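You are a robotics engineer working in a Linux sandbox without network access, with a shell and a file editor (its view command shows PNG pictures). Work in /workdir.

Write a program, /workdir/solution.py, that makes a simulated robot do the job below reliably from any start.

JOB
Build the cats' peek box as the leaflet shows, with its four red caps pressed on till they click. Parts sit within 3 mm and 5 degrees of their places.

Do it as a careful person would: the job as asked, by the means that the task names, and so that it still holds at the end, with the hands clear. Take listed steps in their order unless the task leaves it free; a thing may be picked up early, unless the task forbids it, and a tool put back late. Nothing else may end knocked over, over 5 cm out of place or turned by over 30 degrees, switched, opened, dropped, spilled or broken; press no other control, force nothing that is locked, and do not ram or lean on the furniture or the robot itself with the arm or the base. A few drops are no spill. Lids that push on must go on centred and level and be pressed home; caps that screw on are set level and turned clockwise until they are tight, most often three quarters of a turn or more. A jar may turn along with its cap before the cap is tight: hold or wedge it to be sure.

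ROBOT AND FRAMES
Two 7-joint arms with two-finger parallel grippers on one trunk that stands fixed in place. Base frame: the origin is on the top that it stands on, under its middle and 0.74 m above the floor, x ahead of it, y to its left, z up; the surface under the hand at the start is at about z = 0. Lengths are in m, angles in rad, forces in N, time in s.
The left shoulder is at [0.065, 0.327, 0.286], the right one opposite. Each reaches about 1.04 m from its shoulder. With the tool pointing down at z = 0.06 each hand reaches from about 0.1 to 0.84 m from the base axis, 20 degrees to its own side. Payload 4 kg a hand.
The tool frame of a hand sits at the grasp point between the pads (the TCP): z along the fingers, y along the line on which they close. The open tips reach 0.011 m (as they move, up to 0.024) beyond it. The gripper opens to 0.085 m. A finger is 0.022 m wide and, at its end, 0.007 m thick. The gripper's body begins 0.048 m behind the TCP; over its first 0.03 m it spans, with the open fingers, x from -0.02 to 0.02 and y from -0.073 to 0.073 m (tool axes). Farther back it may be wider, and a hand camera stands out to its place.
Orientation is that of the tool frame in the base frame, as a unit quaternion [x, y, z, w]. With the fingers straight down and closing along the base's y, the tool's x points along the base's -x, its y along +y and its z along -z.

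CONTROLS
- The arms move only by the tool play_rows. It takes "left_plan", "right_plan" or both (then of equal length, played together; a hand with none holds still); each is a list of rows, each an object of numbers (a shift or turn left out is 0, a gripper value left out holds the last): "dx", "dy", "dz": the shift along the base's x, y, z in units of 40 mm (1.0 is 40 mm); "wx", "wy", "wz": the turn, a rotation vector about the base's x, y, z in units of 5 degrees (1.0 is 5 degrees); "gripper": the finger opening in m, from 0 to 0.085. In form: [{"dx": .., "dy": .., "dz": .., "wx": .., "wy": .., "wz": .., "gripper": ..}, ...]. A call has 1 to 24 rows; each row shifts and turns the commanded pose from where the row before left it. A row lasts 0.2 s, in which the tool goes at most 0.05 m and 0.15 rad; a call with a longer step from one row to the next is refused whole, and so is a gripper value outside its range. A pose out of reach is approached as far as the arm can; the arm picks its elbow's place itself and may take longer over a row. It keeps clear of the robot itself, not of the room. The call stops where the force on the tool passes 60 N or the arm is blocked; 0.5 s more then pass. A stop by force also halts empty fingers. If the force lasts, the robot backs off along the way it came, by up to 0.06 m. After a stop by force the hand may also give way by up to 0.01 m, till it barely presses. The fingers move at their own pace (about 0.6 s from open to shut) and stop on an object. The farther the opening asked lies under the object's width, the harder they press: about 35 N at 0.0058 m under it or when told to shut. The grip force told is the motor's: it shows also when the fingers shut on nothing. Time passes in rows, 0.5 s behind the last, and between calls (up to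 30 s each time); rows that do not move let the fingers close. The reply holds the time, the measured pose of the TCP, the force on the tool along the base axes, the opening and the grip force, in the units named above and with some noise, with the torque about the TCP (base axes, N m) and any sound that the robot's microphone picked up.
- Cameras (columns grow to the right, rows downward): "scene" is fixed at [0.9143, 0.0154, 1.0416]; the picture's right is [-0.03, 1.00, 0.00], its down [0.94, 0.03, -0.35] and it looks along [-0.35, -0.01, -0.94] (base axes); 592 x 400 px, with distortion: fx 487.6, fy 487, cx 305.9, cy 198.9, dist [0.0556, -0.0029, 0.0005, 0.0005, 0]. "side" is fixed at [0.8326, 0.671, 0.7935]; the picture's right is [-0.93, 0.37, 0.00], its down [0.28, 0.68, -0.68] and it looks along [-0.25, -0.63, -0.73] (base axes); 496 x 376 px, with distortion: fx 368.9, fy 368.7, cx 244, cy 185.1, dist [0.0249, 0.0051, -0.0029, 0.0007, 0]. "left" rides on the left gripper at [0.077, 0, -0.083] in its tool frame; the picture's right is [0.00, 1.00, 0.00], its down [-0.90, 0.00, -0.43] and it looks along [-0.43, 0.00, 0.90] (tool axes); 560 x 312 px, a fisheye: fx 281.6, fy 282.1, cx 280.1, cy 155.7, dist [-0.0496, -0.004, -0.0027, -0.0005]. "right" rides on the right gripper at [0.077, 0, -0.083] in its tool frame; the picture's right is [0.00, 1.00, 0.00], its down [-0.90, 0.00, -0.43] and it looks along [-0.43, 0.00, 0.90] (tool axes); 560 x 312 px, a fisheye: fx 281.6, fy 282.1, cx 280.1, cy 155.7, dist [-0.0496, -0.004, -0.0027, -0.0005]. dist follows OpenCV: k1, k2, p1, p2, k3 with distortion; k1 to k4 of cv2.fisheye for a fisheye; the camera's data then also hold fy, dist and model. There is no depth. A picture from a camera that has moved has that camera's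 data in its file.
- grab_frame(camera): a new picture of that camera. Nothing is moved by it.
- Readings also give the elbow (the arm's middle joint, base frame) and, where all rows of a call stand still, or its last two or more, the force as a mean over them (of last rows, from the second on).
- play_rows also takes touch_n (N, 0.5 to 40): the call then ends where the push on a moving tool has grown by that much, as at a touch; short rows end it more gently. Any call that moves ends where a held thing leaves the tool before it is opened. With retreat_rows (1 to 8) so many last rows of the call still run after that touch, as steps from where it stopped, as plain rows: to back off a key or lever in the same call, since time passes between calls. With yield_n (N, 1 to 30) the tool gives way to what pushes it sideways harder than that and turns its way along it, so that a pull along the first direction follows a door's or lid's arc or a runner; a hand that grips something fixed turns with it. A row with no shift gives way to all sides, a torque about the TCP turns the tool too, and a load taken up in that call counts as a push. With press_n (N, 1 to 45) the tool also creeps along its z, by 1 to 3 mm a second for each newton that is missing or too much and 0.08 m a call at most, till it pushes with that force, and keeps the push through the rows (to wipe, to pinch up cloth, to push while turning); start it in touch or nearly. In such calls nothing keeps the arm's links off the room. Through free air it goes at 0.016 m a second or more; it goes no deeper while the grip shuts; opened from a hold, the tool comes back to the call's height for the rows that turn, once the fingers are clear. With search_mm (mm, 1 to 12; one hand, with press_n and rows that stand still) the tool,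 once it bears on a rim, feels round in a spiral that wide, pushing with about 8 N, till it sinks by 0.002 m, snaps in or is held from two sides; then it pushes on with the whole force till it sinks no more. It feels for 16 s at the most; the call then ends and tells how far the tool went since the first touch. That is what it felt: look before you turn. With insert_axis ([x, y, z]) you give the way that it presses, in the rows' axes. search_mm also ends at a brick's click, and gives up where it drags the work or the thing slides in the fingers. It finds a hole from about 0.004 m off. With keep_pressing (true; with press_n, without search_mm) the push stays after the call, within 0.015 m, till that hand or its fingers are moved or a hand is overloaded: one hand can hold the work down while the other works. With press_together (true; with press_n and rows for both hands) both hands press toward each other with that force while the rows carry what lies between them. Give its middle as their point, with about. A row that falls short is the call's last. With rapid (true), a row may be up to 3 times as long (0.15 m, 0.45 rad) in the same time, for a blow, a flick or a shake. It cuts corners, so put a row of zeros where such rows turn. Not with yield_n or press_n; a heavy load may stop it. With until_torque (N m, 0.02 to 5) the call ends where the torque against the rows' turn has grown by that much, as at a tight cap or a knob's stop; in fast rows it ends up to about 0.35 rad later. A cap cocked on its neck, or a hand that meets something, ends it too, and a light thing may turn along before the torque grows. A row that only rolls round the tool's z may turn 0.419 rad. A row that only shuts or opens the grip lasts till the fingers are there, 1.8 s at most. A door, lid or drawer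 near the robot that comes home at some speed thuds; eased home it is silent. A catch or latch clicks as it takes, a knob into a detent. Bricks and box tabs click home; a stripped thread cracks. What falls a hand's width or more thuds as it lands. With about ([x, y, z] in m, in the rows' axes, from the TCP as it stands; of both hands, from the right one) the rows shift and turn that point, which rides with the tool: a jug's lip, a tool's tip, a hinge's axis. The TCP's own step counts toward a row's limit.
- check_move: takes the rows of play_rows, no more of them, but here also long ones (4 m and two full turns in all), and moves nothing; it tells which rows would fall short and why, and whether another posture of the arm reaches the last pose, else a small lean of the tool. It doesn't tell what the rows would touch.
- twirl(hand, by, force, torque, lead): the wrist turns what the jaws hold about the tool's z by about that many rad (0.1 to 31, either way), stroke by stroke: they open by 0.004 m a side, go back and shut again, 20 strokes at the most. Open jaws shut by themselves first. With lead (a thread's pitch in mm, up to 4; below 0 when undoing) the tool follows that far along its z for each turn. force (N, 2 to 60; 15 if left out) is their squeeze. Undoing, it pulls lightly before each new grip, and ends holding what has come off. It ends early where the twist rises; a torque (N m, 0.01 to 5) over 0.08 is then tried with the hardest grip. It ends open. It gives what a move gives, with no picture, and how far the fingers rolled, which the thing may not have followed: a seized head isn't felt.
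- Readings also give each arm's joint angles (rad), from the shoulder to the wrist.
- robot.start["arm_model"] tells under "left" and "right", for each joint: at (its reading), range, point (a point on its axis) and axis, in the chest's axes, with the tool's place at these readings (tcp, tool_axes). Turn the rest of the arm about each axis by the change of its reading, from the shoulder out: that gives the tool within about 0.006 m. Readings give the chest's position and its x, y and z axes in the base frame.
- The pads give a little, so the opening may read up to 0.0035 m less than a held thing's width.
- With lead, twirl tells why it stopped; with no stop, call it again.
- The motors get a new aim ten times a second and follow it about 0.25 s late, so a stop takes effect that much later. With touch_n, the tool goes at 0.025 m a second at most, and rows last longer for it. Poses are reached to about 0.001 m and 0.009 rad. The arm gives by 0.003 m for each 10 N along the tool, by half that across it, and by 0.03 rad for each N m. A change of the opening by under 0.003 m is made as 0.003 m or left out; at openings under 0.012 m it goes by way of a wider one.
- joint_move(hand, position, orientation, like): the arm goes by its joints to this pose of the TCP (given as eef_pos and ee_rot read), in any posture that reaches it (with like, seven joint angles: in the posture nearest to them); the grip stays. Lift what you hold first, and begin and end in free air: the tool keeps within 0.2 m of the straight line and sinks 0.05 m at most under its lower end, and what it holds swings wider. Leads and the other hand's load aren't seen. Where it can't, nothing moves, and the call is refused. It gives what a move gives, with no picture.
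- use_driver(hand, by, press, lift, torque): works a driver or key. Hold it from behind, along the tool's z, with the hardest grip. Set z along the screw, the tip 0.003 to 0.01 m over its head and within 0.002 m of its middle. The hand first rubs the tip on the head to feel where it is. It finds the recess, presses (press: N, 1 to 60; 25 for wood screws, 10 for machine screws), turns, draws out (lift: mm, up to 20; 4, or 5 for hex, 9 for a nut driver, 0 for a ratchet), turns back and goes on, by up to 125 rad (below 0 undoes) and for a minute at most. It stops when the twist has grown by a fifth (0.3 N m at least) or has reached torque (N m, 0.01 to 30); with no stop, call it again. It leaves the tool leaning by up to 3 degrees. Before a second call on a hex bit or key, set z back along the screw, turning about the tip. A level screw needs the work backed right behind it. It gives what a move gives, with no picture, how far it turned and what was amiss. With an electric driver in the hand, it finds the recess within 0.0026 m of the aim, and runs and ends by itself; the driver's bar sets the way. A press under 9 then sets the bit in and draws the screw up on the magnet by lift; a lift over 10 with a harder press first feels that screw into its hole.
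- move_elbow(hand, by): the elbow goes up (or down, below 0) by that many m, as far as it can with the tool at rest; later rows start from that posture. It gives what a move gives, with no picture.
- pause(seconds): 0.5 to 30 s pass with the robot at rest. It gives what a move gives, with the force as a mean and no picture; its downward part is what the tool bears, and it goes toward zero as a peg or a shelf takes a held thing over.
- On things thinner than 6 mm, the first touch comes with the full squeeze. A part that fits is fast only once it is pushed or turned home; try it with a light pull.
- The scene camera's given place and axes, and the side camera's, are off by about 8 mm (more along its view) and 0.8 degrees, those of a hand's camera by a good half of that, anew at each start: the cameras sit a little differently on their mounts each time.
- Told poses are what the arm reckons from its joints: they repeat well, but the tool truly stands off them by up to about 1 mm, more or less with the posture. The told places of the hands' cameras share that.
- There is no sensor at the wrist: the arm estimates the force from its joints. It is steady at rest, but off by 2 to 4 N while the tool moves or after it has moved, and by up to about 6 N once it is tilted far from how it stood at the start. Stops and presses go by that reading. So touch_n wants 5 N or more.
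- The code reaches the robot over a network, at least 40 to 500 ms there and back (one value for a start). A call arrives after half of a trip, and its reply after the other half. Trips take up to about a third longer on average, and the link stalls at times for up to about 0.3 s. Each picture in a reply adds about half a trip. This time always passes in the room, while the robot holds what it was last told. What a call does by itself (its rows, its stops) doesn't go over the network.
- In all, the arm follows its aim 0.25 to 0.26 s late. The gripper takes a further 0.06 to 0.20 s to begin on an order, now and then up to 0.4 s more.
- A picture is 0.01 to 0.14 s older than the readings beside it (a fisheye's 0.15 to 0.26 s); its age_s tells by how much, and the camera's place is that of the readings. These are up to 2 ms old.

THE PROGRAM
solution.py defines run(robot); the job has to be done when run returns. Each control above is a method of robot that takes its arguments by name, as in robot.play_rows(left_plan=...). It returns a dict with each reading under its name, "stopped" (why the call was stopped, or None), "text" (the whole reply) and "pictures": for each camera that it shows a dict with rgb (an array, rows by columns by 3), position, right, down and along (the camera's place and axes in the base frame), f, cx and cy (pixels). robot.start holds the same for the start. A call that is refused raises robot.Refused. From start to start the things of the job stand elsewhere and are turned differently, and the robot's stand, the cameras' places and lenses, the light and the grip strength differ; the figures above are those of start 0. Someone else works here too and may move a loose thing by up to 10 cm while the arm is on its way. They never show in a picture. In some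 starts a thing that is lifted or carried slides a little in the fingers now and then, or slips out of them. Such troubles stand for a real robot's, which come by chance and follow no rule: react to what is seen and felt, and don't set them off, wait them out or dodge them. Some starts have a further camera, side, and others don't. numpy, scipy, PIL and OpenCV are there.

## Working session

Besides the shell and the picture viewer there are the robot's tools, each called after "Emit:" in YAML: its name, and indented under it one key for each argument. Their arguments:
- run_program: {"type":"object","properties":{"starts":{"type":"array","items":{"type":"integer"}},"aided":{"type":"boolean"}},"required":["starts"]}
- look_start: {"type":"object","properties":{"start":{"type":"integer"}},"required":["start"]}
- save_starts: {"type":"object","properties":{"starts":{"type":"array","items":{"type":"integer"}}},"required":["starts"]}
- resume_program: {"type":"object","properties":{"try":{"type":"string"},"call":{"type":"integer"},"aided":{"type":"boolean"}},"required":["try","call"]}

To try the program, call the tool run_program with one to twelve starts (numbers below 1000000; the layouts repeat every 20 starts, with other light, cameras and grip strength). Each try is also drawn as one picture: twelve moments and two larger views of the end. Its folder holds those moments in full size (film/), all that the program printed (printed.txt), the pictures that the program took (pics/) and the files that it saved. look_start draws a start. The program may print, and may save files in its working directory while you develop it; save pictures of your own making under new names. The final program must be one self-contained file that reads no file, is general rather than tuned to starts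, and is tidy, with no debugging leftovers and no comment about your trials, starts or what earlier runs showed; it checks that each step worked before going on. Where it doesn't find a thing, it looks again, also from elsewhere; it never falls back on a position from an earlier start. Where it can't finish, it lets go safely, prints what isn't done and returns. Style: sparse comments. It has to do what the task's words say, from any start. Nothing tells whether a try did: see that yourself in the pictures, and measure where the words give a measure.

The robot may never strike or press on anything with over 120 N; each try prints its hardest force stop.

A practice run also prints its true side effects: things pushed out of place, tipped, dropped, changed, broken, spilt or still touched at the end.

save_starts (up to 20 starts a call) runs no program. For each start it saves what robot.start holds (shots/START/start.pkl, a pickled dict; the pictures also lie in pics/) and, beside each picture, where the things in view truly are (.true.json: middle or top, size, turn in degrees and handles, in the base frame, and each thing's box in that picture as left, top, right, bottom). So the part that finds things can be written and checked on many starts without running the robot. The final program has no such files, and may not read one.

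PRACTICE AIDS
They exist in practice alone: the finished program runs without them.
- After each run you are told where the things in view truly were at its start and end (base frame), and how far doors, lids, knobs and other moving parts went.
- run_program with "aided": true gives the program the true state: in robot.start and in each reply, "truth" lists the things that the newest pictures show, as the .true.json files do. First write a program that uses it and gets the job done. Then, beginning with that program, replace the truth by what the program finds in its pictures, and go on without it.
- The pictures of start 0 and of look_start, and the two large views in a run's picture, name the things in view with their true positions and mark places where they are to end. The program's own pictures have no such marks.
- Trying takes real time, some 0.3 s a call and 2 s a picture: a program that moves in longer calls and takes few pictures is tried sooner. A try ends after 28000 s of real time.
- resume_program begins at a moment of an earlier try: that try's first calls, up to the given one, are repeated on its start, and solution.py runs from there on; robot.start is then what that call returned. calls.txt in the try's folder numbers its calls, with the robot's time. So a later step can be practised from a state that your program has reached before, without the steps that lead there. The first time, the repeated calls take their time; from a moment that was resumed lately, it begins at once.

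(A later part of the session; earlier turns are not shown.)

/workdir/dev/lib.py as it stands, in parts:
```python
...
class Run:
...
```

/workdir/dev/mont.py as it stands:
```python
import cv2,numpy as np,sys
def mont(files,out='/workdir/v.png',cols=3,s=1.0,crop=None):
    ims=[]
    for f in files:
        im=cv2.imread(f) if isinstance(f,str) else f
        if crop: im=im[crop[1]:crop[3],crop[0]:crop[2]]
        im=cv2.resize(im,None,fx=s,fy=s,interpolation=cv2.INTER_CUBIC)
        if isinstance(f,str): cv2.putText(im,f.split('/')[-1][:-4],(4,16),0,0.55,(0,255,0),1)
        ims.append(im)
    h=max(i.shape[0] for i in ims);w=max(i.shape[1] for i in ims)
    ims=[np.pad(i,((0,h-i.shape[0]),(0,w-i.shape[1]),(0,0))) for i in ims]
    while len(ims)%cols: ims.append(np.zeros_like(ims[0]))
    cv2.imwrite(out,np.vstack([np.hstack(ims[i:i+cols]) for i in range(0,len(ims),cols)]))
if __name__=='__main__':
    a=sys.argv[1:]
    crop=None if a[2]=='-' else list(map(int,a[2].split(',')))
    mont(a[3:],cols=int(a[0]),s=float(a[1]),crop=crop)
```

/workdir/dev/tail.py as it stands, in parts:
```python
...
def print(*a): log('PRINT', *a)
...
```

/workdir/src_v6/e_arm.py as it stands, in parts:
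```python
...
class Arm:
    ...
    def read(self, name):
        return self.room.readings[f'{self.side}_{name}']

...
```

View /workdir/runs/028_start310/film.png

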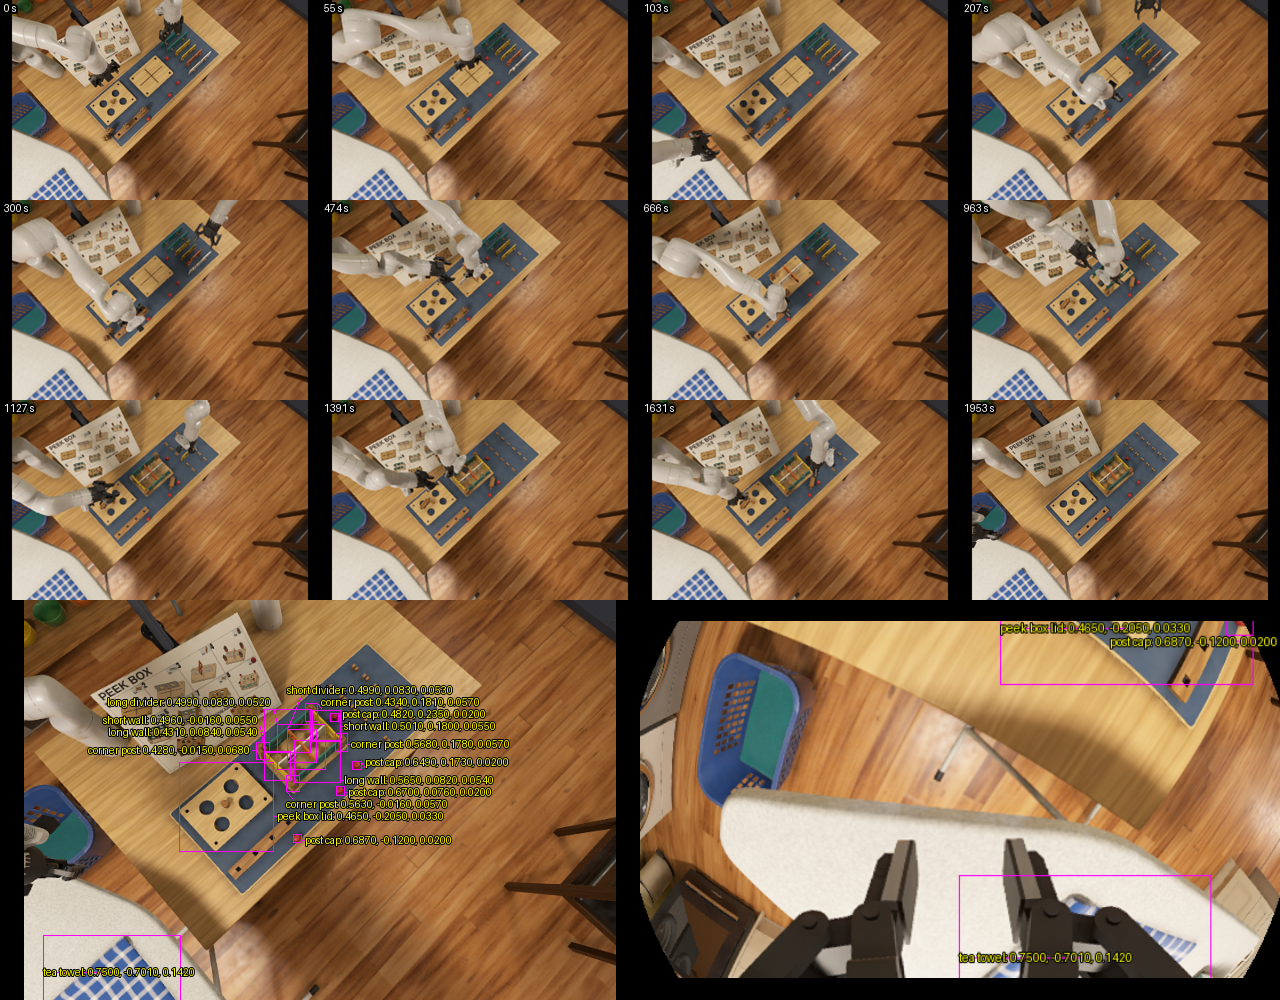

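```bash
cd /workdir; awk -F'[][ ]' '$2>=70 && $2<=365' runs/028_start310/log.txt | grep -E "post|PRINT|cand" | cut -c1-250; awk -F'[][ ]' '$2>=565 && $2<=780' runs/028_start310/log.txt | grep -v "sits.*True" | cut -c1-220
```

```text
[78 176] cand lid [((0.81), [466, -205, 33])] #2
[78 176] cand long wall [((0.78), [455, 355, 39]), ((0.71), [405, 355, 39])] #3
[78 176] cand short wall [((0.8), [505, 355, 39]), ((0.79), [555, 355, 39])] #4
[78 176] cand short divider [((0.72), [605, 355, 41])] #5
[78 176] cand long divider [((0.73), [655, 356, 41])] #6
[78 176] cand post [((0.74), [635, -107, 53]), ((0.73), [635, -239, 53]), ((0.74), [585, -322, 52]), ((0.63), [602, -367, 42])] #8
[78 176] cand cap [((0.81), [670, 76, 19]), ((0.82), [648, 170, 19]), ((0.85), [482, 235, 19])] #9
[90 226] cand cap [] #11
[109 281] cand cap [] #12
[123 318] cand cap [((0.78), [687, -120, 20]), ((0.76), [687, -120, 20])] #13
[123 318]     post [ 635 -107   11] z[-0.  0.  1.] yaw180
[123 318]     post [ 635 -239   11] z[-0.  0.  1.] yaw90
[123 318]     post [ 585 -322   10] z[-0. -0.  1.] yaw-169
[123 318]     post [ 602 -367    0] z[-0. -0.  1.] yaw-102
[206 490] == add post #32
[213 506] inspect post True +2 0.73 28 [ 635 -107   11] z[-0. -0.  1.] yaw178 true[ 0.   0.1 -0.3] yaw-180.0 tilt0 #33
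[216 510] inspect post True +1 0.71 21 [ 635 -239   11] z[-0. -0.  1.] yaw89 true[-0.3 -0.5 -0.1] yaw90.0 tilt0 #34
[219 517] inspect post True +1 0.72 18 [ 586 -322   10] z[-0.  0.  1.] yaw-169 true[-0.8  0.1  0.2] yaw-169.0 tilt0 #35
[223 528] inspect post True +1 0.7 20 [ 602 -367    0] z[-0.  0.  1.] yaw-104 true[-0.3 -0.4 -0.1] yaw-103.0 tilt0 #36
[223 528] PLAN post 0.0 [ 635 -239   11] z[-0. -0.  1.] yaw89 seat [-97.  67.   5.] right [ 0  0 66] z[ 0.  0. -1.] yaw-90 lean 0 0 cpu 0.8 #37
[248 578] THREAD post 12 tries 1
[255 588] sits post True [ 0.3 -0.1  0.2 -0.3 -0.   0.8] misfit 0.7 [  0.74 197.96] lead 12 true[ 0.  -0.1  0.4] yaw1.0 tilt0 #42
[255 588] == add post #43
[255 588] PLAN post 0.0 [ 586 -322   10] z[-0.  0.  1.] yaw-169 seat [-97. -67.   5.] right [ 0  0 66] z[ 0.  0. -1.] yaw-90 lean 0 0 cpu 0.4 #44
[277 629] THREAD post 12 tries 1
[284 640] sits post True [ 0.1 -0.4 -0.2  0.   0.1  0.6] misfit 0.7 [  0.76 211.6 ] lead 16 true[-0.   0.3  0. ] yaw91.0 tilt0 #49
[284 640] == add post #50
[284 640] PLAN post 0.0 [ 635 -107   11] z[-0. -0.  1.] yaw178 seat [97. 67.  5.] right [ 0  0 66] z[ 0.  0. -1.] yaw90 lean 0 0 cpu 0.3 #51
[310 697] THREAD post 12 tries 1
[317 708] sits post True [ 0.4 -0.3  0.1 -0.3  0.2  0.4] misfit 0.8 [  0.74 242.08] lead 12 true[0.3 0.6 0.1] yaw-89.0 tilt0 #56
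[317 708] == add post #57
[317 708] PLAN post 0.18 [ 602 -367    0] z[-0.  0.  1.] yaw-104 seat [ 97. -67.   5.] right [ 2  0 65] z[-0.26  0.   -0.97] yaw180 lean 15 15 cpu 0.1 #58
[350 776] THREAD post 12 tries 2
[360 791] sits post True [ 0.3  0.8  0.4  0.4 -0.2  0.7] misfit 1.1 [  0.72 164.99] lead 9 true[-0.6  1.   0. ] yaw-180.0 tilt0 #66
[575 1229] register 0.71 [ 0.2 -0.3 -0.2 -0. ]
[575 1229] sits post False [-0.5  1.3 -0.4  0.4  0.3  0.5] misfit 1.6 [  0.24 157.98] lead 1 true[133.7  -3.2   0.3] yaw89.0 tilt0 #121
[575 1229] sits post False [ 1.9  0.5 -1.   0.7 -1.3 -2.5] misfit 2.9 [  0.24 328.36] lead 6 true[ 54.5 -35.6 -33.8] yaw-145.0 tilt90 #123
[575 1229] == add post #126
[575 1229] PLAN post 9.65 [429 -13  14] z[-0. -0.  1.] yaw-2 seat [-97.  67.   5.] right [ -5 -19  82] z[0.26 0.97 0.  ] yaw-0 lean 90 90 cpu 0.2 #127
[576 1229] check right hand would fall short: row 17, 18, 19, 20, 21, 22, 23 (row 17: joint 5, 7 at its end (1 is at the shoulder); short by 0.008 m and 0.279 rad; another posture of the arm reaches the last pose)
[578 1248]     joint_move
[580 1252] PRINT Setback: the post is not where it was
[580 1252] == review  #128
[593 1278] register 0.78 [0.2 0.2 0.1 0. ]
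[593 1278] == add post #137
[607 1316] cand post [] #138
[607 1316] inspect post False +3 0.19 3 [429 -13  14] z[-0. -0.  1.] yaw-2 true[133.7  -3.2   0.3] yaw89.0 tilt0 #139
[607 1316] PRINT Setback: lost a post
[607 1316] == review  #140
[621 1348] register 0.78 [-0.  -0.3  0.   0. ]
[621 1348] == hunt post #149
[634 1374] cand post [] #150
[651 1420] cand post [] #151
[665 1456] cand post [((0.69), [442, -241, 37])] #152
[665 1456] inspect post True +0 0.69 20 [ 450 -283   37] z[-0.18  0.98  0.  ] yaw-169 true[-1.2  0.6  0.1] yaw-169.0 tilt90 #153
[665 1456] == add post #154
[676 1492] cand post [] #155
[676 1492] inspect post False +3 0.21 11 [568 178  15] z[-0. -0.  1.] yaw178 true[ 54.5 -35.6 -33.8] yaw-145.0 tilt90 #156
[676 1492] PRINT Setback: lost a post
[676 1492] == review  #157
[689 1522] register 0.79 [ 0.1  0.2 -0.  -0. ]
[689 1522] == hunt post #166
[702 1550] cand post [((0.73), [623, 142, 23]), ((0.73), [623, 142, 23])] #167
[718 1593] inspect post True +5 0.76 20 [599 177  23] z[ 0.57 -0.82  0.  ] yaw-145 true[-0.1 -0.1 -0. ] yaw-145.0 tilt90 #168
[718 1593] == add post #169
[725 1610] inspect post True +2 0.76 16 [ 449 -283   38] z[-0.18  0.98  0.  ] yaw-169 true[-0.7  0.7 -0.8] yaw-169.0 tilt90 #170
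[736 1634] inspect post True +3 0.73 18 [599 177  23] z[ 0.57 -0.82  0.  ] yaw-145 true[-0.3 -0.1  0.2] yaw-145.0 tilt90 #171
[736 1634] PLAN post 6.26 [599 177  23] z[ 0.57 -0.82  0.  ] yaw-145 seat [ 97. -67.   5.] left [  0 -20  82] z[0. 1. 0.] yaw-0 lean 0 90 cpu 0.2 #172
[742 1649] take left err [ 0.65 -0.13  0.14 -0.33  0.03 -0.15] true[ 0.1  0.2 -0.3] yaw-145.0 tilt90
[743 1650]    width 0.0099 32.9 [-0.9, -0.2, 2.1]
[751 1669] gauge [0.49 0.59 0.8 ] inhand [-0.3  0.  -0.3  0.1  0.1 -0.1] floor [-0.1  0.3 -0.   0. ] obs [-0.2 -0.8  0.1] err [ 0.2 -0.8 29.4 -0.2  0.2 -0.2] #173
[752 1673]       lower 20.5 [0. 0.] [-0.1 -0.9 21.  -0.2  0.1  0.1] [-2.8, 0.7, -0.7]
[754 1673] gauge [0.46 0.63 0.82] inhand [ 0.  -0.  -0.6  0.2  0.2 -0.2] floor [ 0.2 -0.1  0.2 -0. ] obs [-0.3 -0.5 -0.2] err [-0.2 -0.4 21.  -0.4  0.2  0.2] #174
[755 1677]       lower 17.5 [0. 0.] [ 0.3  0.3 17.5  0.1 -0.2  0.1] [-2.6, 0.9, 0.6]
[756 1678]       lower 14.0 [0. 0.] [ 0.2  0.7 13.7  0.1 -0.2  0.1] [-3.2, 1.1, -0.2]
[757 1681]       lower 4.5 [0. 0.] [-0.4 -0.2  4.  -0.1  0.2 -0.2] [-1.4, 0.8, 0.1]
[759 1681] gauge [0.48 0.7  0.81] inhand [-0.  -0.1 -0.5  0.2  0.2 -0.1] floor [-0.2 -0.2 -0.1  0. ] obs [-0.2 -1.  -0.6] err [-0.1 -0.1  3.9 -0.3  0.1 -0.2] #175
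[759 1681] THREAD post 12 tries 1
[760 1685]       lower -1.8 [0. 0.] [-0.1  0.1 -0.2  0.1  0.   0.2] [-3.4, 1.1, 3.1]
[762 1685] gauge [0.48 0.72 0.81] inhand [-0.2 -0.3 -0.3  0.3  0.2 -0. ] floor [ 0.3 -0.1 -0.  -0. ] obs [-0.5 -1.2 -0.5] err [-0.2  0.1 -0.3  0.1 -0.   0.3] #176
[766 1691] register 0.8 [-0.4  0.5  0.3  0. ]
[766 1691] == add post #178
[766 1691] PLAN post 11.73 [ 449 -283   38] z[-0.18  0.98  0.  ] yaw-169 seat [-97.  67.   5.] left [ 0 19 33] z[ 0.   -0.97 -0.26] yaw90 right [ -5 -19  82] z[0.26 0.97 0.  ] yaw-0 lean 15 90 cpu 1.0 #179
[775 1717] take left err [ 0.34  0.16  0.53 -0.04  0.27 -0.12] true[-0.6  1.  -1. ] yaw-169.0 tilt90
[776 1719]    width 0.0255 32.8 [-2.6, 0.3, 1.8]
[777 1720] == hand_over  #180
```

```bash
cd /workdir; cat > dev/track.py <<'E'
# track.py RUN name : when the true places of things change
exec(open('/workdir/dev/lib.py').read())
R=Run(sys.argv[1]); last=None
for n in sorted(R.R):
    nm,r=R.R[n]
    if nm=='grab_frame' and r.get('truth') is not None:
        cur=sorted((tuple(int(round(c*1000)) for c in t['centre']),t['tilt']) for t in r['truth'] if sys.argv[2] in t['name'])
        if len(sys.argv)>3 and not int(sys.argv[3])<=n<=int(sys.argv[4]): continue
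        key=[tuple(np.round(np.array(c[0])/5)) for c in cur]
        if key!=last: print(n,list(r['pictures'])[0],round(r.get('clock',0)),cur)
        last=key
E
python3 dev/track.py 028_start310 post 245 580 | cut -c1-200
```

```text
247 right 0 [((433, -17, 61), 0), ((482, 235, 20), 0), ((585, -322, 52), 0), ((602, -367, 42), 0), ((635, -107, 53), 0), ((648, 170, 20), 0), ((670, 76, 20), 0), ((687, -120, 20), 0)]
250 right 0 [((433, -17, 57), 0), ((482, 235, 20), 0), ((585, -322, 52), 0), ((602, -367, 42), 0), ((635, -107, 53), 0), ((648, 170, 20), 0), ((670, 76, 20), 0), ((687, -120, 20), 0)]
266 right 0 [((433, -17, 57), 0), ((482, 235, 20), 0), ((568, -17, 86), 1), ((602, -367, 42), 0), ((635, -107, 53), 0), ((648, 170, 20), 0), ((670, 76, 20), 0), ((687, -120, 20), 0)]
271 right 0 [((433, -17, 57), 0), ((482, 235, 20), 0), ((567, -17, 77), 0), ((602, -367, 42), 0), ((635, -107, 53), 0), ((648, 170, 20), 0), ((670, 76, 20), 0), ((687, -120, 20), 0)]
276 right 0 [((433, -17, 57), 0), ((482, 235, 20), 0), ((567, -17, 61), 1), ((602, -367, 42), 0), ((635, -107, 53), 0), ((648, 170, 20), 0), ((670, 76, 20), 0), ((687, -120, 20), 0)]
279 right 0 [((433, -17, 57), 0), ((482, 235, 20), 0), ((567, -17, 57), 0), ((602, -367, 42), 0), ((635, -107, 53), 0), ((648, 170, 20), 0), ((670, 76, 20), 0), ((687, -120, 20), 0)]
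298 right 0 [((433, -17, 57), 0), ((434, 177, 87), 0), ((482, 235, 20), 0), ((567, -17, 57), 0), ((602, -367, 42), 0), ((648, 170, 20), 0), ((670, 76, 20), 0), ((687, -120, 20), 0)]
304 right 0 [((432, 176, 77), 0), ((433, -17, 57), 0), ((482, 235, 20), 0), ((567, -17, 57), 0), ((602, -367, 42), 0), ((648, 170, 20), 0), ((670, 76, 20), 0), ((687, -120, 20), 0)]
305 left 0 [((433, -17, 57), 0), ((433, 176, 77), 0), ((482, 235, 20), 0), ((567, -17, 57), 0), ((602, -367, 42), 0), ((648, 170, 20), 0), ((670, 76, 20), 0), ((687, -120, 20), 0)]
309 right 0 [((433, -17, 57), 0), ((433, 177, 61), 0), ((482, 235, 20), 0), ((567, -17, 57), 0), ((602, -367, 42), 0), ((648, 170, 20), 0), ((670, 76, 20), 0), ((687, -120, 20), 0)]
312 right 0 [((433, -17, 57), 0), ((433, 177, 57), 0), ((482, 235, 20), 0), ((567, -17, 57), 0), ((602, -367, 42), 0), ((648, 170, 20), 0), ((670, 76, 20), 0), ((687, -120, 20), 0)]
332 right 0 [((433, -17, 57), 0), ((433, 177, 57), 0), ((482, 235, 20), 0), ((566, 177, 86), 1), ((567, -17, 57), 0), ((648, 170, 20), 0), ((670, 76, 20), 0), ((687, -120, 20), 0)]
338 right 0 [((433, -17, 57), 0), ((433, 177, 57), 0), ((482, 235, 20), 0), ((567, -17, 57), 0), ((567, 177, 77), 0), ((648, 170, 20), 0), ((670, 76, 20), 0), ((687, -120, 20), 0)]
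343 right 0 [((433, -17, 57), 0), ((433, 177, 57), 0), ((482, 235, 20), 0), ((567, -17, 57), 0), ((567, 178, 67), 0), ((648, 170, 20), 0), ((670, 76, 20), 0), ((687, -120, 20), 0)]
349 right 0 [((433, -17, 57), 0), ((433, 177, 57), 0), ((482, 235, 20), 0), ((567, -17, 57), 0), ((567, 177, 61), 0), ((648, 170, 20), 0), ((670, 76, 20), 0), ((687, -120, 20), 0)]
352 right 0 [((433, -16, 57), 0), ((433, 177, 57), 0), ((482, 235, 20), 0), ((567, -17, 57), 0), ((567, 178, 57), 0), ((648, 170, 20), 0), ((670, 76, 20), 0), ((687, -120, 20), 0)]
353 left 0 [((433, 177, 57), 0), ((434, -16, 57), 0), ((482, 235, 20), 0), ((567, -17, 57), 0), ((567, 178, 57), 0), ((648, 170, 20), 0), ((670, 76, 20), 0), ((687, -120, 20), 0)]
396 left 0 [((434, -16, 57), 0), ((434, 177, 57), 0), ((482, 235, 20), 0), ((567, -17, 57), 0), ((568, 177, 57), 0), ((648, 170, 20), 0), ((670, 76, 20), 0), ((687, -120, 20), 0)]
397 right 0 [((434, -16, 57), 0), ((434, 177, 57), 0), ((482, 235, 20), 0), ((566, 182, 56), 3), ((567, -17, 57), 0), ((648, 170, 20), 0), ((670, 76, 20), 0), ((687, -120, 20), 0)]
399 left 0 [((434, 181, 57), 0), ((441, -241, 37), 90), ((482, 235, 20), 0), ((563, -16, 57), 0), ((623, 142, 23), 90), ((649, 173, 20), 0), ((670, 76, 20), 0), ((687, -120, 20), 0)]
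```

```bash
cd /workdir; awk -F'[][ ]' '$2>=360 && $2<=425' runs/028_start310/log.txt | cut -c1-250; sed -n '392,404p' runs/028_start310/calls.txt | cut -c1-200; cat dev/show.py
```

```text
[360 791] register 0.76 [ 0.3  0.  -0.  -0.1]
[360 791] sits post True [ 0.3  0.8  0.4  0.4 -0.2  0.7] misfit 1.1 [  0.72 164.99] lead 9 true[-0.6  1.   0. ] yaw-180.0 tilt0 #66
[360 791] == add long wall #67
[370 818] inspect long wall True +2 0.87 312 [456 355  67] z[-0. -0. -1.] yaw90 true[-0.6 -0.3 -0.5] yaw90.0 tilt0 #68
[370 818] inspect long wall True +0 0.85 238 [406 355  10] z[0. 0. 1.] yaw90 true[-0.7 -0.4 -0.2] yaw90.0 tilt0 #69
[370 818] PLAN long wall 0.05 [406 355  10] z[0. 0. 1.] yaw90 seat [ 0. 67. 16.] left [30  0 63] z[ 0.  0. -1.] yaw-0 lean 0 0 cpu 1.1 #70
[375 830] take left err [-0.47 -0.4  -0.93 -0.2   0.04  0.17] true[-0.8  0.2 -0.2] yaw90.0 tilt0
[376 831]    width 0.0049 30.6 [-2.3, -1.0, 2.9]
[384 848] gauge [0.79 0.75 0.8 ] inhand [ 0.1 -0.1 -0.8  0.4 -0.2 -0. ] floor [ 0.3  0.3 -0.   0.1] obs [-0.4 -0.7 -0.8] err [-0.4 -0.6 91.5 -0.6  0.4 -0.1] #71
[385 852]       lower 82.0 [0. 0.] [ 0.2 -0.3 81.9  0.1 -0.1  0.1] [-1.0, -0.4, 2.7]
[387 852] gauge [0.83 0.72 0.8 ] inhand [-0.1 -0.2 -1.3  0.5 -0.2 -0. ] floor [-0.2 -0.1  0.2 -0. ] obs [-0.4 -0.5 -1.1] err [ 0.3 -0.4 82.2  0.   0.   0.1] #72
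[388 856]       lower 79.0 [0. 0.] [ 0.2 -0.1 78.9  0.  -0.2  0.1] [-1.0, 0.1, 2.1]
[389 858]       lower 75.5 [0. 0.] [-0.3  0.4 75.2  0.4  0.2  0.1] [-0.7, -1.3, 3.0]
[390 860]       lower 66.0 [0. 0.] [ 0.1  0.4 66.2  0.  -0.2 -0.4] [-1.2, -0.4, 2.0]
[392 860] gauge [0.82 0.78 0.81] inhand [ 0.3 -0.3 -1.1  0.5 -0.2  0. ] floor [0.2 0.  0.  0. ] obs [-0.2 -0.2 -1.1] err [-0.2  0.8 65.9  0.1 -0.2 -0.5] #73
[392 860] THREAD long wall 73 tries 1
[393 864]       lower 64.0 [0. 0.] [-0.2 -1.  63.7 -0.2  0.2  0.1] [-1.6, 0.4, 2.5]
[394 866]       lower 60.5 [0. 0.] [-0.   0.9 60.9  0.1 -0.1 -0.1] [-0.6, 1.3, 1.2]
[395 868]       lower 51.0 [0. 0.] [ 0.2  0.1 50.6  0.1 -0.1 -0.1] [-0.1, -1.2, 2.6]
[397 868] gauge [0.8  0.8  0.77] inhand [ 0.1 -0.2 -1.6  0.5 -0.1  0. ] floor [ 0.2 -0.5  0.1 -0.3] obs [-0.3 -0.2 -1.2] err [-0.   0.2 51.   0.1 -0.1  0.2] #74
[398 873]     play_rows heard: thud
[398 873]       lower 37.0 [0. 0.] [-0.4  0.4 37.1  0.1  0.1  0.1] [-3.9, 0.3, 3.1]
[400 873] register 0.62 [-1.6  3.   0.3 -1.1]
[400 873] gauge [0.82 0.67 0.62] inhand [-0.3 -0.1 -2.1  0.5 -0.5 -0. ] floor [-1.6  3.   0.2 -1.1] obs [-0.5  0.9  0.3] err [ 1.3 -4.3 37.1 -0.2 -0.3  1.2] #75
[401 879]       lower 23.0 [0. 0.] [ 0.2 -0.9 22.8 -0.4 -0.   0.2] [-1.9, -0.4, 3.0]
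[403 879] register 0.67 [-0.2 -0.1 -0.3 -0.1]
[403 879] gauge [0.8  0.78 0.67] inhand [-0.5 -0.1 -2.   0.6 -0.7 -0.1] floor [-0.2 -0.1 -0.3 -0.1] obs [-0.9  0.4 -0.4] err [ 0.5 -1.1 23.3 -0.6  0.3  0.4] #76
[404 886]       lower 9.0 [0. 0.] [ 0.1 -0.4  9.5 -0.2 -0.1 -0.2] [-2.1, -0.2, 3.1]
[406 886] register 0.67 [-0.  0.  0. -0.]
[406 886] gauge [0.81 0.78 0.67] inhand [-0.3 -0.1 -1.7  0.5 -0.9 -0.1] floor [-0.1  0.1  0.1 -0. ] obs [-0.8  0.7 -0.6] err [ 0.2 -0.2  9.1 -0.4 -0.1 -0.2] #77
[406 886] THREAD long wall 58 tries 1
[407 892]     play_rows stopped in row 6 (left hand): touch
[407 892]       lower -1.8 [0. 0.] [-0.2 -0.1  0.2  0.1  0.3 -0. ] [-1.3, 0.7, 3.4]
[409 892] register 0.66 [ 0.1 -0.1 -0.2  0. ]
[409 892] gauge [0.8  0.77 0.66] inhand [-0.4 -0.2 -2.   0.5 -1.  -0. ] floor [ 0.1 -0.1 -0.2  0. ] obs [-0.9  0.6 -0.5] err [-0.4 -0.2  0.7  0.   0.4 -0.1] #78
[413 900] register 0.68 [-0.1 -0.  -0.1 -0.1]
[413 900] sits long wall True [ 0.1 -0.4  0.4 -0.1  0.2 -0. ] misfit 0.7 [  0.84 252.78] lead 211 true[-0.1 -0.6 -0.6] yaw88.0 tilt0 #79
[413 900] == add long wall #80
[413 900] PLAN long wall 0.05 [456 355  67] z[-0. -0. -1.] yaw90 seat [  0. -67.  73.] left [-30   0  -6] z[0. 0. 1.] yaw180 lean 0 0 cpu 0.4 #81
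[419 917] take left err [ 0.43 -0.06  0.6   0.12 -0.08 -0.05] true[-0.3 -0.8 -0.5] yaw90.0 tilt0
[420 918]    width 0.0049 31.0 [-1.3, -0.3, 3.7]
392 861.1 s grab_frame
393 864.0 s play_rows
394 865.8 s play_rows
395 868.5 s play_rows
396 868.9 s grab_frame
397 869.6 s grab_frame
398 873.2 s play_rows
399 873.6 s grab_frame
400 874.3 s grab_frame
401 879.4 s play_rows
402 879.9 s grab_frame
403 880.6 s grab_frame
404 885.7 s play_rows
# show.py RUN k[,k..] [scale] [raw] : overlays of dumps
exec(open('/workdir/dev/lib.py').read())
R=Run(sys.argv[1]); sc=int(sys.argv[3]) if len(sys.argv)>3 else 1; ims=[]
for k in map(int,sys.argv[2].split(',')):
    views,things=R.state(k)
    for v in views[-6:]: ims.append(draw(v,[] if 'raw' in sys.argv else [t for t in things if t.shape is not BOARD],things,sc))
mont(ims,cols=2 if sc>1 or len(ims)<5 else 3)
```

```bash
cd /workdir; awk -F'[][ ]' '$2>=777 && $2<=864' runs/028_start310/log.txt | grep -v "sits.*True" | cut -c1-250;  tail -8 runs/028_start310/log.txt | cut -c1-250; sed -n '95,166p' src/b_shapes.py
```

```text
[777 1720] == hand_over  #180
[785 1738] gauge [0.7  0.61 0.64] inhand [-0.1  0.  -0.1  0.   0.1  0. ] floor [0. 0. 0. 0.] obs [-0.2 -0.7  0.2] err  #181
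[788 1744] gauge [0.71 0.59 0.63] inhand [-0.1  0.  -0.2  0.   0.1  0. ] floor [0. 0. 0. 0.] obs [-0.2 -0.5  1.3] err  #182
[789 1749] take right err [ 0.25 -1.36  0.52  0.15  0.2   0.02] true[-0.3 -0.9 -0.5] yaw38.0 tilt79
[790 1750]    width 0.0099 32.4 [-1.6, -1.1, 2.7]
[803 1787] gauge [0.58 0.65 0.81] inhand [-0.5  0.2 -1.  -0.   0.2  0.1] floor [ 0.1 -0.6 -0.1  0.1] obs [-0.5  0.6  0.2] err [ 0.4  1.  28.9  0.2  0.1  0.2] #183
[804 1791]       lower 20.5 [0. 0.] [-0.3  0.2 20.4  0.2  0.1  0.3] [-2.3, -1.1, 5.2]
[806 1791] gauge [0.47 0.63 0.8 ] inhand [-0.6  0.4 -1.1 -0.2  0.1  0.1] floor [-0.  -0.3  0.  -0. ] obs [-0.5  0.8  0.8] err [-0.   0.3 20.2  0.2  0.2  0.2] #184
[807 1795]       lower 17.5 [0. 0.] [ 0.3 -0.3 17.7 -0.2 -0.  -0.3] [-1.8, 0.3, 3.4]
[808 1797]       lower 14.0 [0. 0.] [-0.5  0.3 14.  -0.2 -0.  -0.3] [0.4, 0.0, 3.4]
[809 1799]       lower 4.5 [0. 0.] [ 0.6  1.8 10.1  0.8 -0.3  0.3] [-0.7, -0.2, 12.6]
[811 1799] gauge [0.51 0.63 0.8 ] inhand [-0.6  0.2 -1.2 -0.2  0.1  0. ] floor [-0.3  0.3 -0.1 -0. ] obs [-0.9 -0.1  0.6] err [ 0.8  1.4 10.2  0.8 -0.3  0.3] #185
[811 1799]       lift [ 9.91 10.05]
[814 1803] gauge [0.52 0.65 0.77] inhand [-0.8  0.3 -0.9 -0.2  0.  -0.1] floor [ 0.1  0.  -0.   0. ] obs [-0.9  0.   0.7] err [ 0.2 -0.9 11.8  0.1 -0.1  0.3] #186
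[815 1808]     play_rows stopped in row 6 (right hand): touch
[815 1808]       lower 4.5 [0. 0.] [ 0.7  2.5  9.9  0.7 -0.4  0.1] [-2.4, -0.2, 4.1]
[817 1808] gauge [0.47 0.61 0.77] inhand [-0.7  0.4 -1.1 -0.4 -0.   0. ] floor [ 0.2  0.4 -0.2 -0. ] obs [-0.7 -1.   0.1] err [ 0.6  1.9 10.2  0.8 -0.3  0. ] #187
[817 1808]       lift [10.   10.12]
[820 1812] gauge [0.45 0.59 0.78] inhand [-0.9  0.5 -0.9 -0.4 -0.1 -0. ] floor [ 0.  -0.1  0.1  0. ] obs [-0.8 -0.6  0.3] err [ 0.1  1.6 17.7  0.4 -0.2 -0. ] #188
[821 1816]       lower 14.0 [0.  0.6] [ 0.7  0.9 13.9  0.3  0.  -0. ] [-3.7, -1.9, 3.6]
[822 1818]     play_rows stopped in row 7 (right hand): touch
[822 1818]       lower 4.5 [0.  0.6] [-0.2  1.4 10.1  0.4 -0.3  0.1] [-2.2, -2.0, 4.0]
[824 1818] gauge [0.46 0.55 0.73] inhand [-1.   0.4 -0.9 -0.5 -0.2 -0. ] floor [-0.1  0.3 -0.3  0.1] obs [-0.9 -1.3  0.3] err [-0.4  1.2 10.4  0.4 -0.2 -0.1] #189
[824 1818]       lift [10.27 10.38]
[827 1822] gauge [0.46 0.59 0.73] inhand [-1.   0.4 -0.9 -0.5 -0.3  0.1] floor [0.  0.1 0.3 0.1] obs [-0.9 -0.9  0.3] err [-0.6  1.  17.4  0.1 -0.2 -0.2] #190
[828 1827]       lower 14.0 [ 0.  -0.6] [ 0.7  0.4 13.8  0.2 -0.2 -0.2] [-2.4, -0.3, 3.4]
[829 1829]       lower 4.5 [ 0.  -0.6] [-0.6  0.2  9.6  0.3  0.   0.4] [-3.8, 0.0, 12.3]
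[831 1829] gauge [0.45 0.58 0.72] inhand [-1.1  0.5 -0.9 -0.6 -0.4  0.1] floor [-0.  -0.  -0.5 -0. ] obs [-1.1 -1.3  0.8] err [-0.6  0.2  9.9  0.3  0.1  0.3] #191
[831 1829]       lift [9.91 9.87]
[834 1833] register 0.7 [ 0.   0.1  0.2 -0. ]
[834 1833] gauge [0.42 0.57 0.7 ] inhand [-1.4  0.6 -0.7 -0.7 -0.4  0.1] floor [ 0.   0.1  0.2 -0. ] obs [-1.2 -0.8  1.1] err [-0.8 -1.3 11.8 -0.4  0.4  0.2] #192
[835 1838]     play_rows stopped in row 6 (right hand): touch
[835 1838]       lower 4.5 [0.7 0. ] [ 0.7  1.6  9.5  0.5 -0.4  0.1] [-2.1, -1.0, 3.5]
[837 1838] gauge [0.41 0.6  0.74] inhand [-1.2  0.6 -0.9 -0.8 -0.4  0.1] floor [ 0.   0.2 -0.1  0. ] obs [-1.3 -1.2  0.1] err [ 0.7  1.3  9.8  0.5 -0.4 -0. ] #193
[837 1838]       lift [9.59 9.76]
[840 1842] gauge [0.39 0.62 0.75] inhand [-1.5  0.7 -0.6 -0.9 -0.6  0. ] floor [ 0.1 -0.1 -0.1 -0. ] obs [-1.  -1.2  0.3] err [ 0.8  1.2 18.   0.3 -0.4 -0.2] #194
[840 1842] THREAD post 12 tries 6
[840 1842] PRINT Setback: the post does not go in
[840 1842]       lift [17.84 18.01]
[841 1846] == review  #195
[854 1872] register 0.74 [-0.1 -0.6  0.5 -0.2]
[854 1872] sits short wall False [-0.9 -2.   0.2 -1.7 -0.2  1.6] misfit 3.8 [  0.73 413.62] lead 237 true[-1.5 -1.6  0.4] yaw0.0 tilt2 #196
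[854 1872] PRINT Setback: the box has come apart
[854 1872] == set_down  #205
[858 1884] check right hand would fall short: row 4, 5, 6, 7, 8, 9, 10, 11, 12, 13, 14, 15, 16, 17, 18, 19 (row 4: joint 4 at its end (1 is at the shoulder); short by 0.008 m and 0.052 rad; no clear posture reaches the last pose from here; it does wi
[859 1887] REFUSED joint_move it found no way there; nothing moved
[859 1887] PRINT Setback: a move was refused: it found no way there; nothing moved
[859 1887] == set_down  #206
[860 1887] check right hand would fall short: row 4, 5, 6, 7, 8, 9, 10, 11, 12, 13, 14, 15, 16, 17, 18, 19 (row 4: joint 4 at its end (1 is at the shoulder); short by 0.016 m and 0.07 rad; no clear posture reaches the last pose from here; it does wit
[861 1889] REFUSED joint_move it found no way there; nothing moved
[861 1889] PRINT Setback: a move was refused: it found no way there; nothing moved
[861 1889] == set_down  #207
[862 1889] check right hand would fall short: row 4, 5, 6, 7, 8, 9, 10, 11, 12, 13, 14, 15, 16, 17, 18, 19 (row 4: joint 4 at its end (1 is at the shoulder); short by 0.016 m and 0.07 rad; no clear posture reaches the last pose from here; it does wit
[863 1892] REFUSED joint_move it found no way there; nothing moved
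[863 1892] PRINT Setback: a move was refused: it found no way there; nothing moved
[863 1892] == set_down  #208
[864 1892] check right hand would fall short: row 4, 5, 6, 7, 8, 9, 10, 11, 12, 13, 14, 15, 16, 17, 18, 19 (row 4: joint 4 at its end (1 is at the shoulder); short by 0.016 m and 0.07 rad; no clear posture reaches the last pose from here; it does wit
[879 1911] == set_down  #216
[880 1911] check right hand would fall short: row 4, 5, 6, 7, 8, 9, 10, 11, 12, 13, 14, 15, 16, 17, 18, 19 (row 4: joint 4 at its end (1 is at the shoulder); short by 0.016 m and 0.07 rad; no clear posture reaches the last pose from here; it does wit
[881 1913] REFUSED joint_move it found no way there; nothing moved
[884 1927]     play_rows stopped in row 3 (right hand): touch
[887 1930] check right hand would fall short: row 8, 9, 10, 11, 12, 13, 14, 15, 16, 17, 18, 19, 20 (row 8: joint 5, 7 at its end (1 is at the shoulder); short by 0.02 m and 0.244 rad; another posture of the arm reaches the last pose)
[889 1950]     joint_move
[890 1952] PRINT Not done: 1 x post to fit, 1 x short wall to fit, 1 x lid to fit, 4 x cap to fit
[890 1952] END cpu 337 MB 337
    return np.linalg.norm(apply(T, shape.marks) - ways, axis=-1).max(1).min()


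def spaced(start, end, step):
    count = max(1, round((end - start) / step))
    return start + (np.arange(count) + 0.5) / count * (end - start)


def mirrored(x, y):
    return [(sx * x, sy * y) for sx, sy in ((1, 1), (-1, 1), (-1, -1), (1, -1))]


def square(x, y, half, z0, z1):
    return x - half, x + half, y - half, y + half, z0, z1


def panel(name, colour, length, height, peek_at, peek_radius, notch=None):
    return Shape(name, colour, [(-length / 2, length / 2, -2.5, 2.5, 0, height)],
                 cuts=[(-2.9, 2.9, -2.5, 2.5, *notch)] if notch else (),
                 holes=[((x, y, height / 2), unit((0, y, 0)), peek_radius) for x, y in mirrored(peek_at, 2.5)],
                 turns=[turn(axis, 180) for axis in ([EZ] if notch else [EZ, EX, EY])])


CORNERS = mirrored(97, 67)
FLOOR = Shape('floor', 'pale', [(-115, 115, -85, 85, 0, 16)],
              cuts=[square(x, y, 6.25, 4, 16) for x, y in CORNERS]
              + [(-94.2, 94.2, -2.75, 2.75, 12, 16), (-2.75, 2.75, -64.2, 64.2, 12, 16)],
              corner=7, step=4, turns=[turn(EZ, 180)])
LID = Shape('lid', 'pale', [(-115, 115, -85, 85, 0, 6)], turned=[(10.8, 6), (10.8, 28.5), (9.8, 30)],
            holes=[((x, y, z), up, r) for places, r in ((CORNERS, 5.3), (mirrored(48, 35), 22.8))
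                   for x, y in places for z, up in ((6, EZ), (0, -EZ))],
            corner=7, step=4, turns=[turn(EZ, 180)])
# The sight passes through the lid's peek holes, between these bars.
LID.screen = Boxes.spans(*[(x0, x1, -85, 85, 0, 6) for x0, x1 in ((-115, -65), (-31, 31), (65, 115))],
                         *[(-115, 115, y0, y1, 0, 6) for y0, y1 in ((-85, -51), (-19, 19), (51, 85))],
                         square(0, 0, 7, 6, 30))
POST = Shape('post', 'brown', [square(0, 0, 12.7, 11.5, 69.5), square(0, 0, 5.9, 0, 11.5)],
             cuts=[(6, 12.7, -2.7, 2.7, 11.5, 69.5), (-2.7, 2.7, 6, 12.7, 11.5, 69.5)],
             turned=[(4.8, 69.5), (4.8, 82), (3.6, 84.5)], step=2.5)
CAP = Shape('cap', 'red', turned=[(11.7, 0), (11.7, 11), (11.2, 14.8), (9.2, 18.5)], holes=[((0, 0, 0), -EZ, 5.2)],
            step=2.5, turns=[turn(EZ, angle) for angle in range(30, 360, 30)])
LONG_DIVIDER = panel('long divider', 'white', 188, 61, 48, 18, (30.5, 61))
SHORT_DIVIDER = panel('short divider', 'orange', 128, 61, 34, 17, (0, 30.5))
LONG_WALL = panel('long wall', 'green', 181, 57, 45, 18)
SHORT_WALL = panel('short wall', 'yellow', 121, 57, 28, 15)
PANELS = (LONG_WALL, SHORT_WALL, SHORT_DIVIDER, LONG_DIVIDER)

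MAT_TOP, CAP_HEIGHT = 10 * MM, 20 * MM
HOLDERS = [(x, 279) for x in range(-125, 126, 50)]
RACK = [(105, -282 + 66 * k) for k in (-1.5, -0.5, 0.5, 1.5)]
BOARD = Shape('mat', 'blue', [(-166, 166, -421, 421, 0, 10), (87, 123, -407, -157, 10, 22)]
              + [(-140, 10, y - 5, y + 5, 10, 18) for y in (-349, -211)]
              + [(x + sx * 0.26, x + sx, y + sy - 5.7, y + sy + 5.7, 10, 25)
                 for x, y in HOLDERS for sx, sy in mirrored(11, 53)],
              cuts=[square(x, y, 6.2, 11, 22) for x, y in RACK], corner=12, step=6)
PATCH = Shape('table', 'blue', [(-50, 50, -50, 50, 10, 50)], step=50)


def seat(x, y, z, yaw=0):
    return flat(x * MM, y * MM, z * MM, yaw)


# The leaflet's steps: each part's seats on the floor, and the heights (mm) over them where it has to thread in.
SEATS = {LONG_DIVIDER: [seat(0, 0, 12)],
         SHORT_DIVIDER: [seat(0, 0, 12, 90)],
         POST: [seat(x, y, 4.5, 180 + 90 * k) for k, (x, y) in enumerate(CORNERS)],
         LONG_WALL: [seat(0, y, 16) for y in (-67, 67)],
         SHORT_WALL: [seat(x, 0, 16, 90) for x in (-97, 97)],
         LID: [seat(0, 0, 74)],
         CAP: [seat(x, y, 80) for x, y in CORNERS]}
GATES = {LONG_DIVIDER: (4,), SHORT_DIVIDER: (61, 30.5, 4), POST: (11.5,),
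         LONG_WALL: (73, 58), SHORT_WALL: (73, 58), LID: (15,), CAP: (9,)}
```

```bash
cd /workdir; awk -F'[][ ]' '$2<=260' runs/028_start314/log.txt | cut -c1-250 | head -60
```

```text
[2 4]     joint_move
[4 8]     joint_move
[36 75] adjust [0.93 0.87 0.91 0.76 0.93 0.87 0.91 0.81] #1
[79 177] cand lid [((0.6), [438, -346, 32])] #2
[79 177] cand long wall [((0.57), [404, 257, 37])] #3
[79 177] cand short wall [] #4
[79 177] cand short divider [] #5
[79 177] cand long divider [] #6
[79 177] adjust [0.92 0.87 0.91 0.76 0.93 0.87 0.91 0.8 ] #7
[79 177] cand post [((0.7), [636, -207, 53]), ((0.64), [636, -273, 53]), ((0.62), [672, -468, 42]), ((0.66), [628, -512, 13])] #8
[79 177] cand cap [((0.81), [649, 10, 19]), ((0.79), [649, -110, 19]), ((0.77), [649, 70, 19])] #9
[79 177] == hunt long divider #10
[92 232] cand long divider [] #11
[105 265] cand long divider [((0.73), [654, 255, 40]), ((0.73), [654, 254, 40]), ((0.56), [654, 351, 40])] #12
[105 265] inspect long divider True +0 0.73 15 [654 255  10] z[-0. -0.  1.] yaw90 true[ 0.6  0.4 -0.3] yaw90.0 tilt0 #13
[105 265] == hunt short divider #14
[117 291] cand short divider [] #15
[129 316] cand short divider [((0.67), [605, 255, 41]), ((0.67), [605, 255, 41])] #16
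[129 316] cand short divider [((0.68), [605, 256, 42]), ((0.68), [605, 256, 42]), ((0.68), [605, 256, 42])] #17
[129 316] inspect short divider True +0 0.65 15 [605 256  11] z[ 0. -0.  1.] yaw-90 true[-0.5 -0.8 -0.8] yaw90.0 tilt0 #18
[129 316] == hunt long wall #19
[143 356] cand long wall [] #20
[157 386] cand long wall [] #21
[171 421] cand long wall [] #22
[186 459] cand long wall [] #23
[201 497] cand long wall [] #24
[215 528] cand long wall [((0.73), [455, 255, 38]), ((0.73), [455, 255, 38])] #25
[215 528] inspect long wall True +0 0.71 242 [455 255  67] z[ 0.  0. -1.] yaw90 true[ 0.2 -0.3 -0.1] yaw90.0 tilt0 #26
[215 528] == hunt short wall #27
[228 563] cand short wall [] #28
[241 590] cand short wall [((0.74), [555, 255, 39]), ((0.76), [505, 255, 39]), ((0.55), [511, 249, 45]), ((0.61), [544, 254, 53]), ((0.58), [541, 257, 50])] #29
[241 590] inspect short wall True +0 0.74 273 [555 255  11] z[0. 0. 1.] yaw-90 true[-0.1  0.1 -0.3] yaw90.0 tilt0 #30
[241 590] inspect short wall True +0 0.75 224 [506 255  11] z[-0. -0.  1.] yaw-90 true[-0.7 -0.1 -0.4] yaw90.0 tilt0 #31
[241 590] == hunt cap #32
[253 616] cand cap [] #33
```

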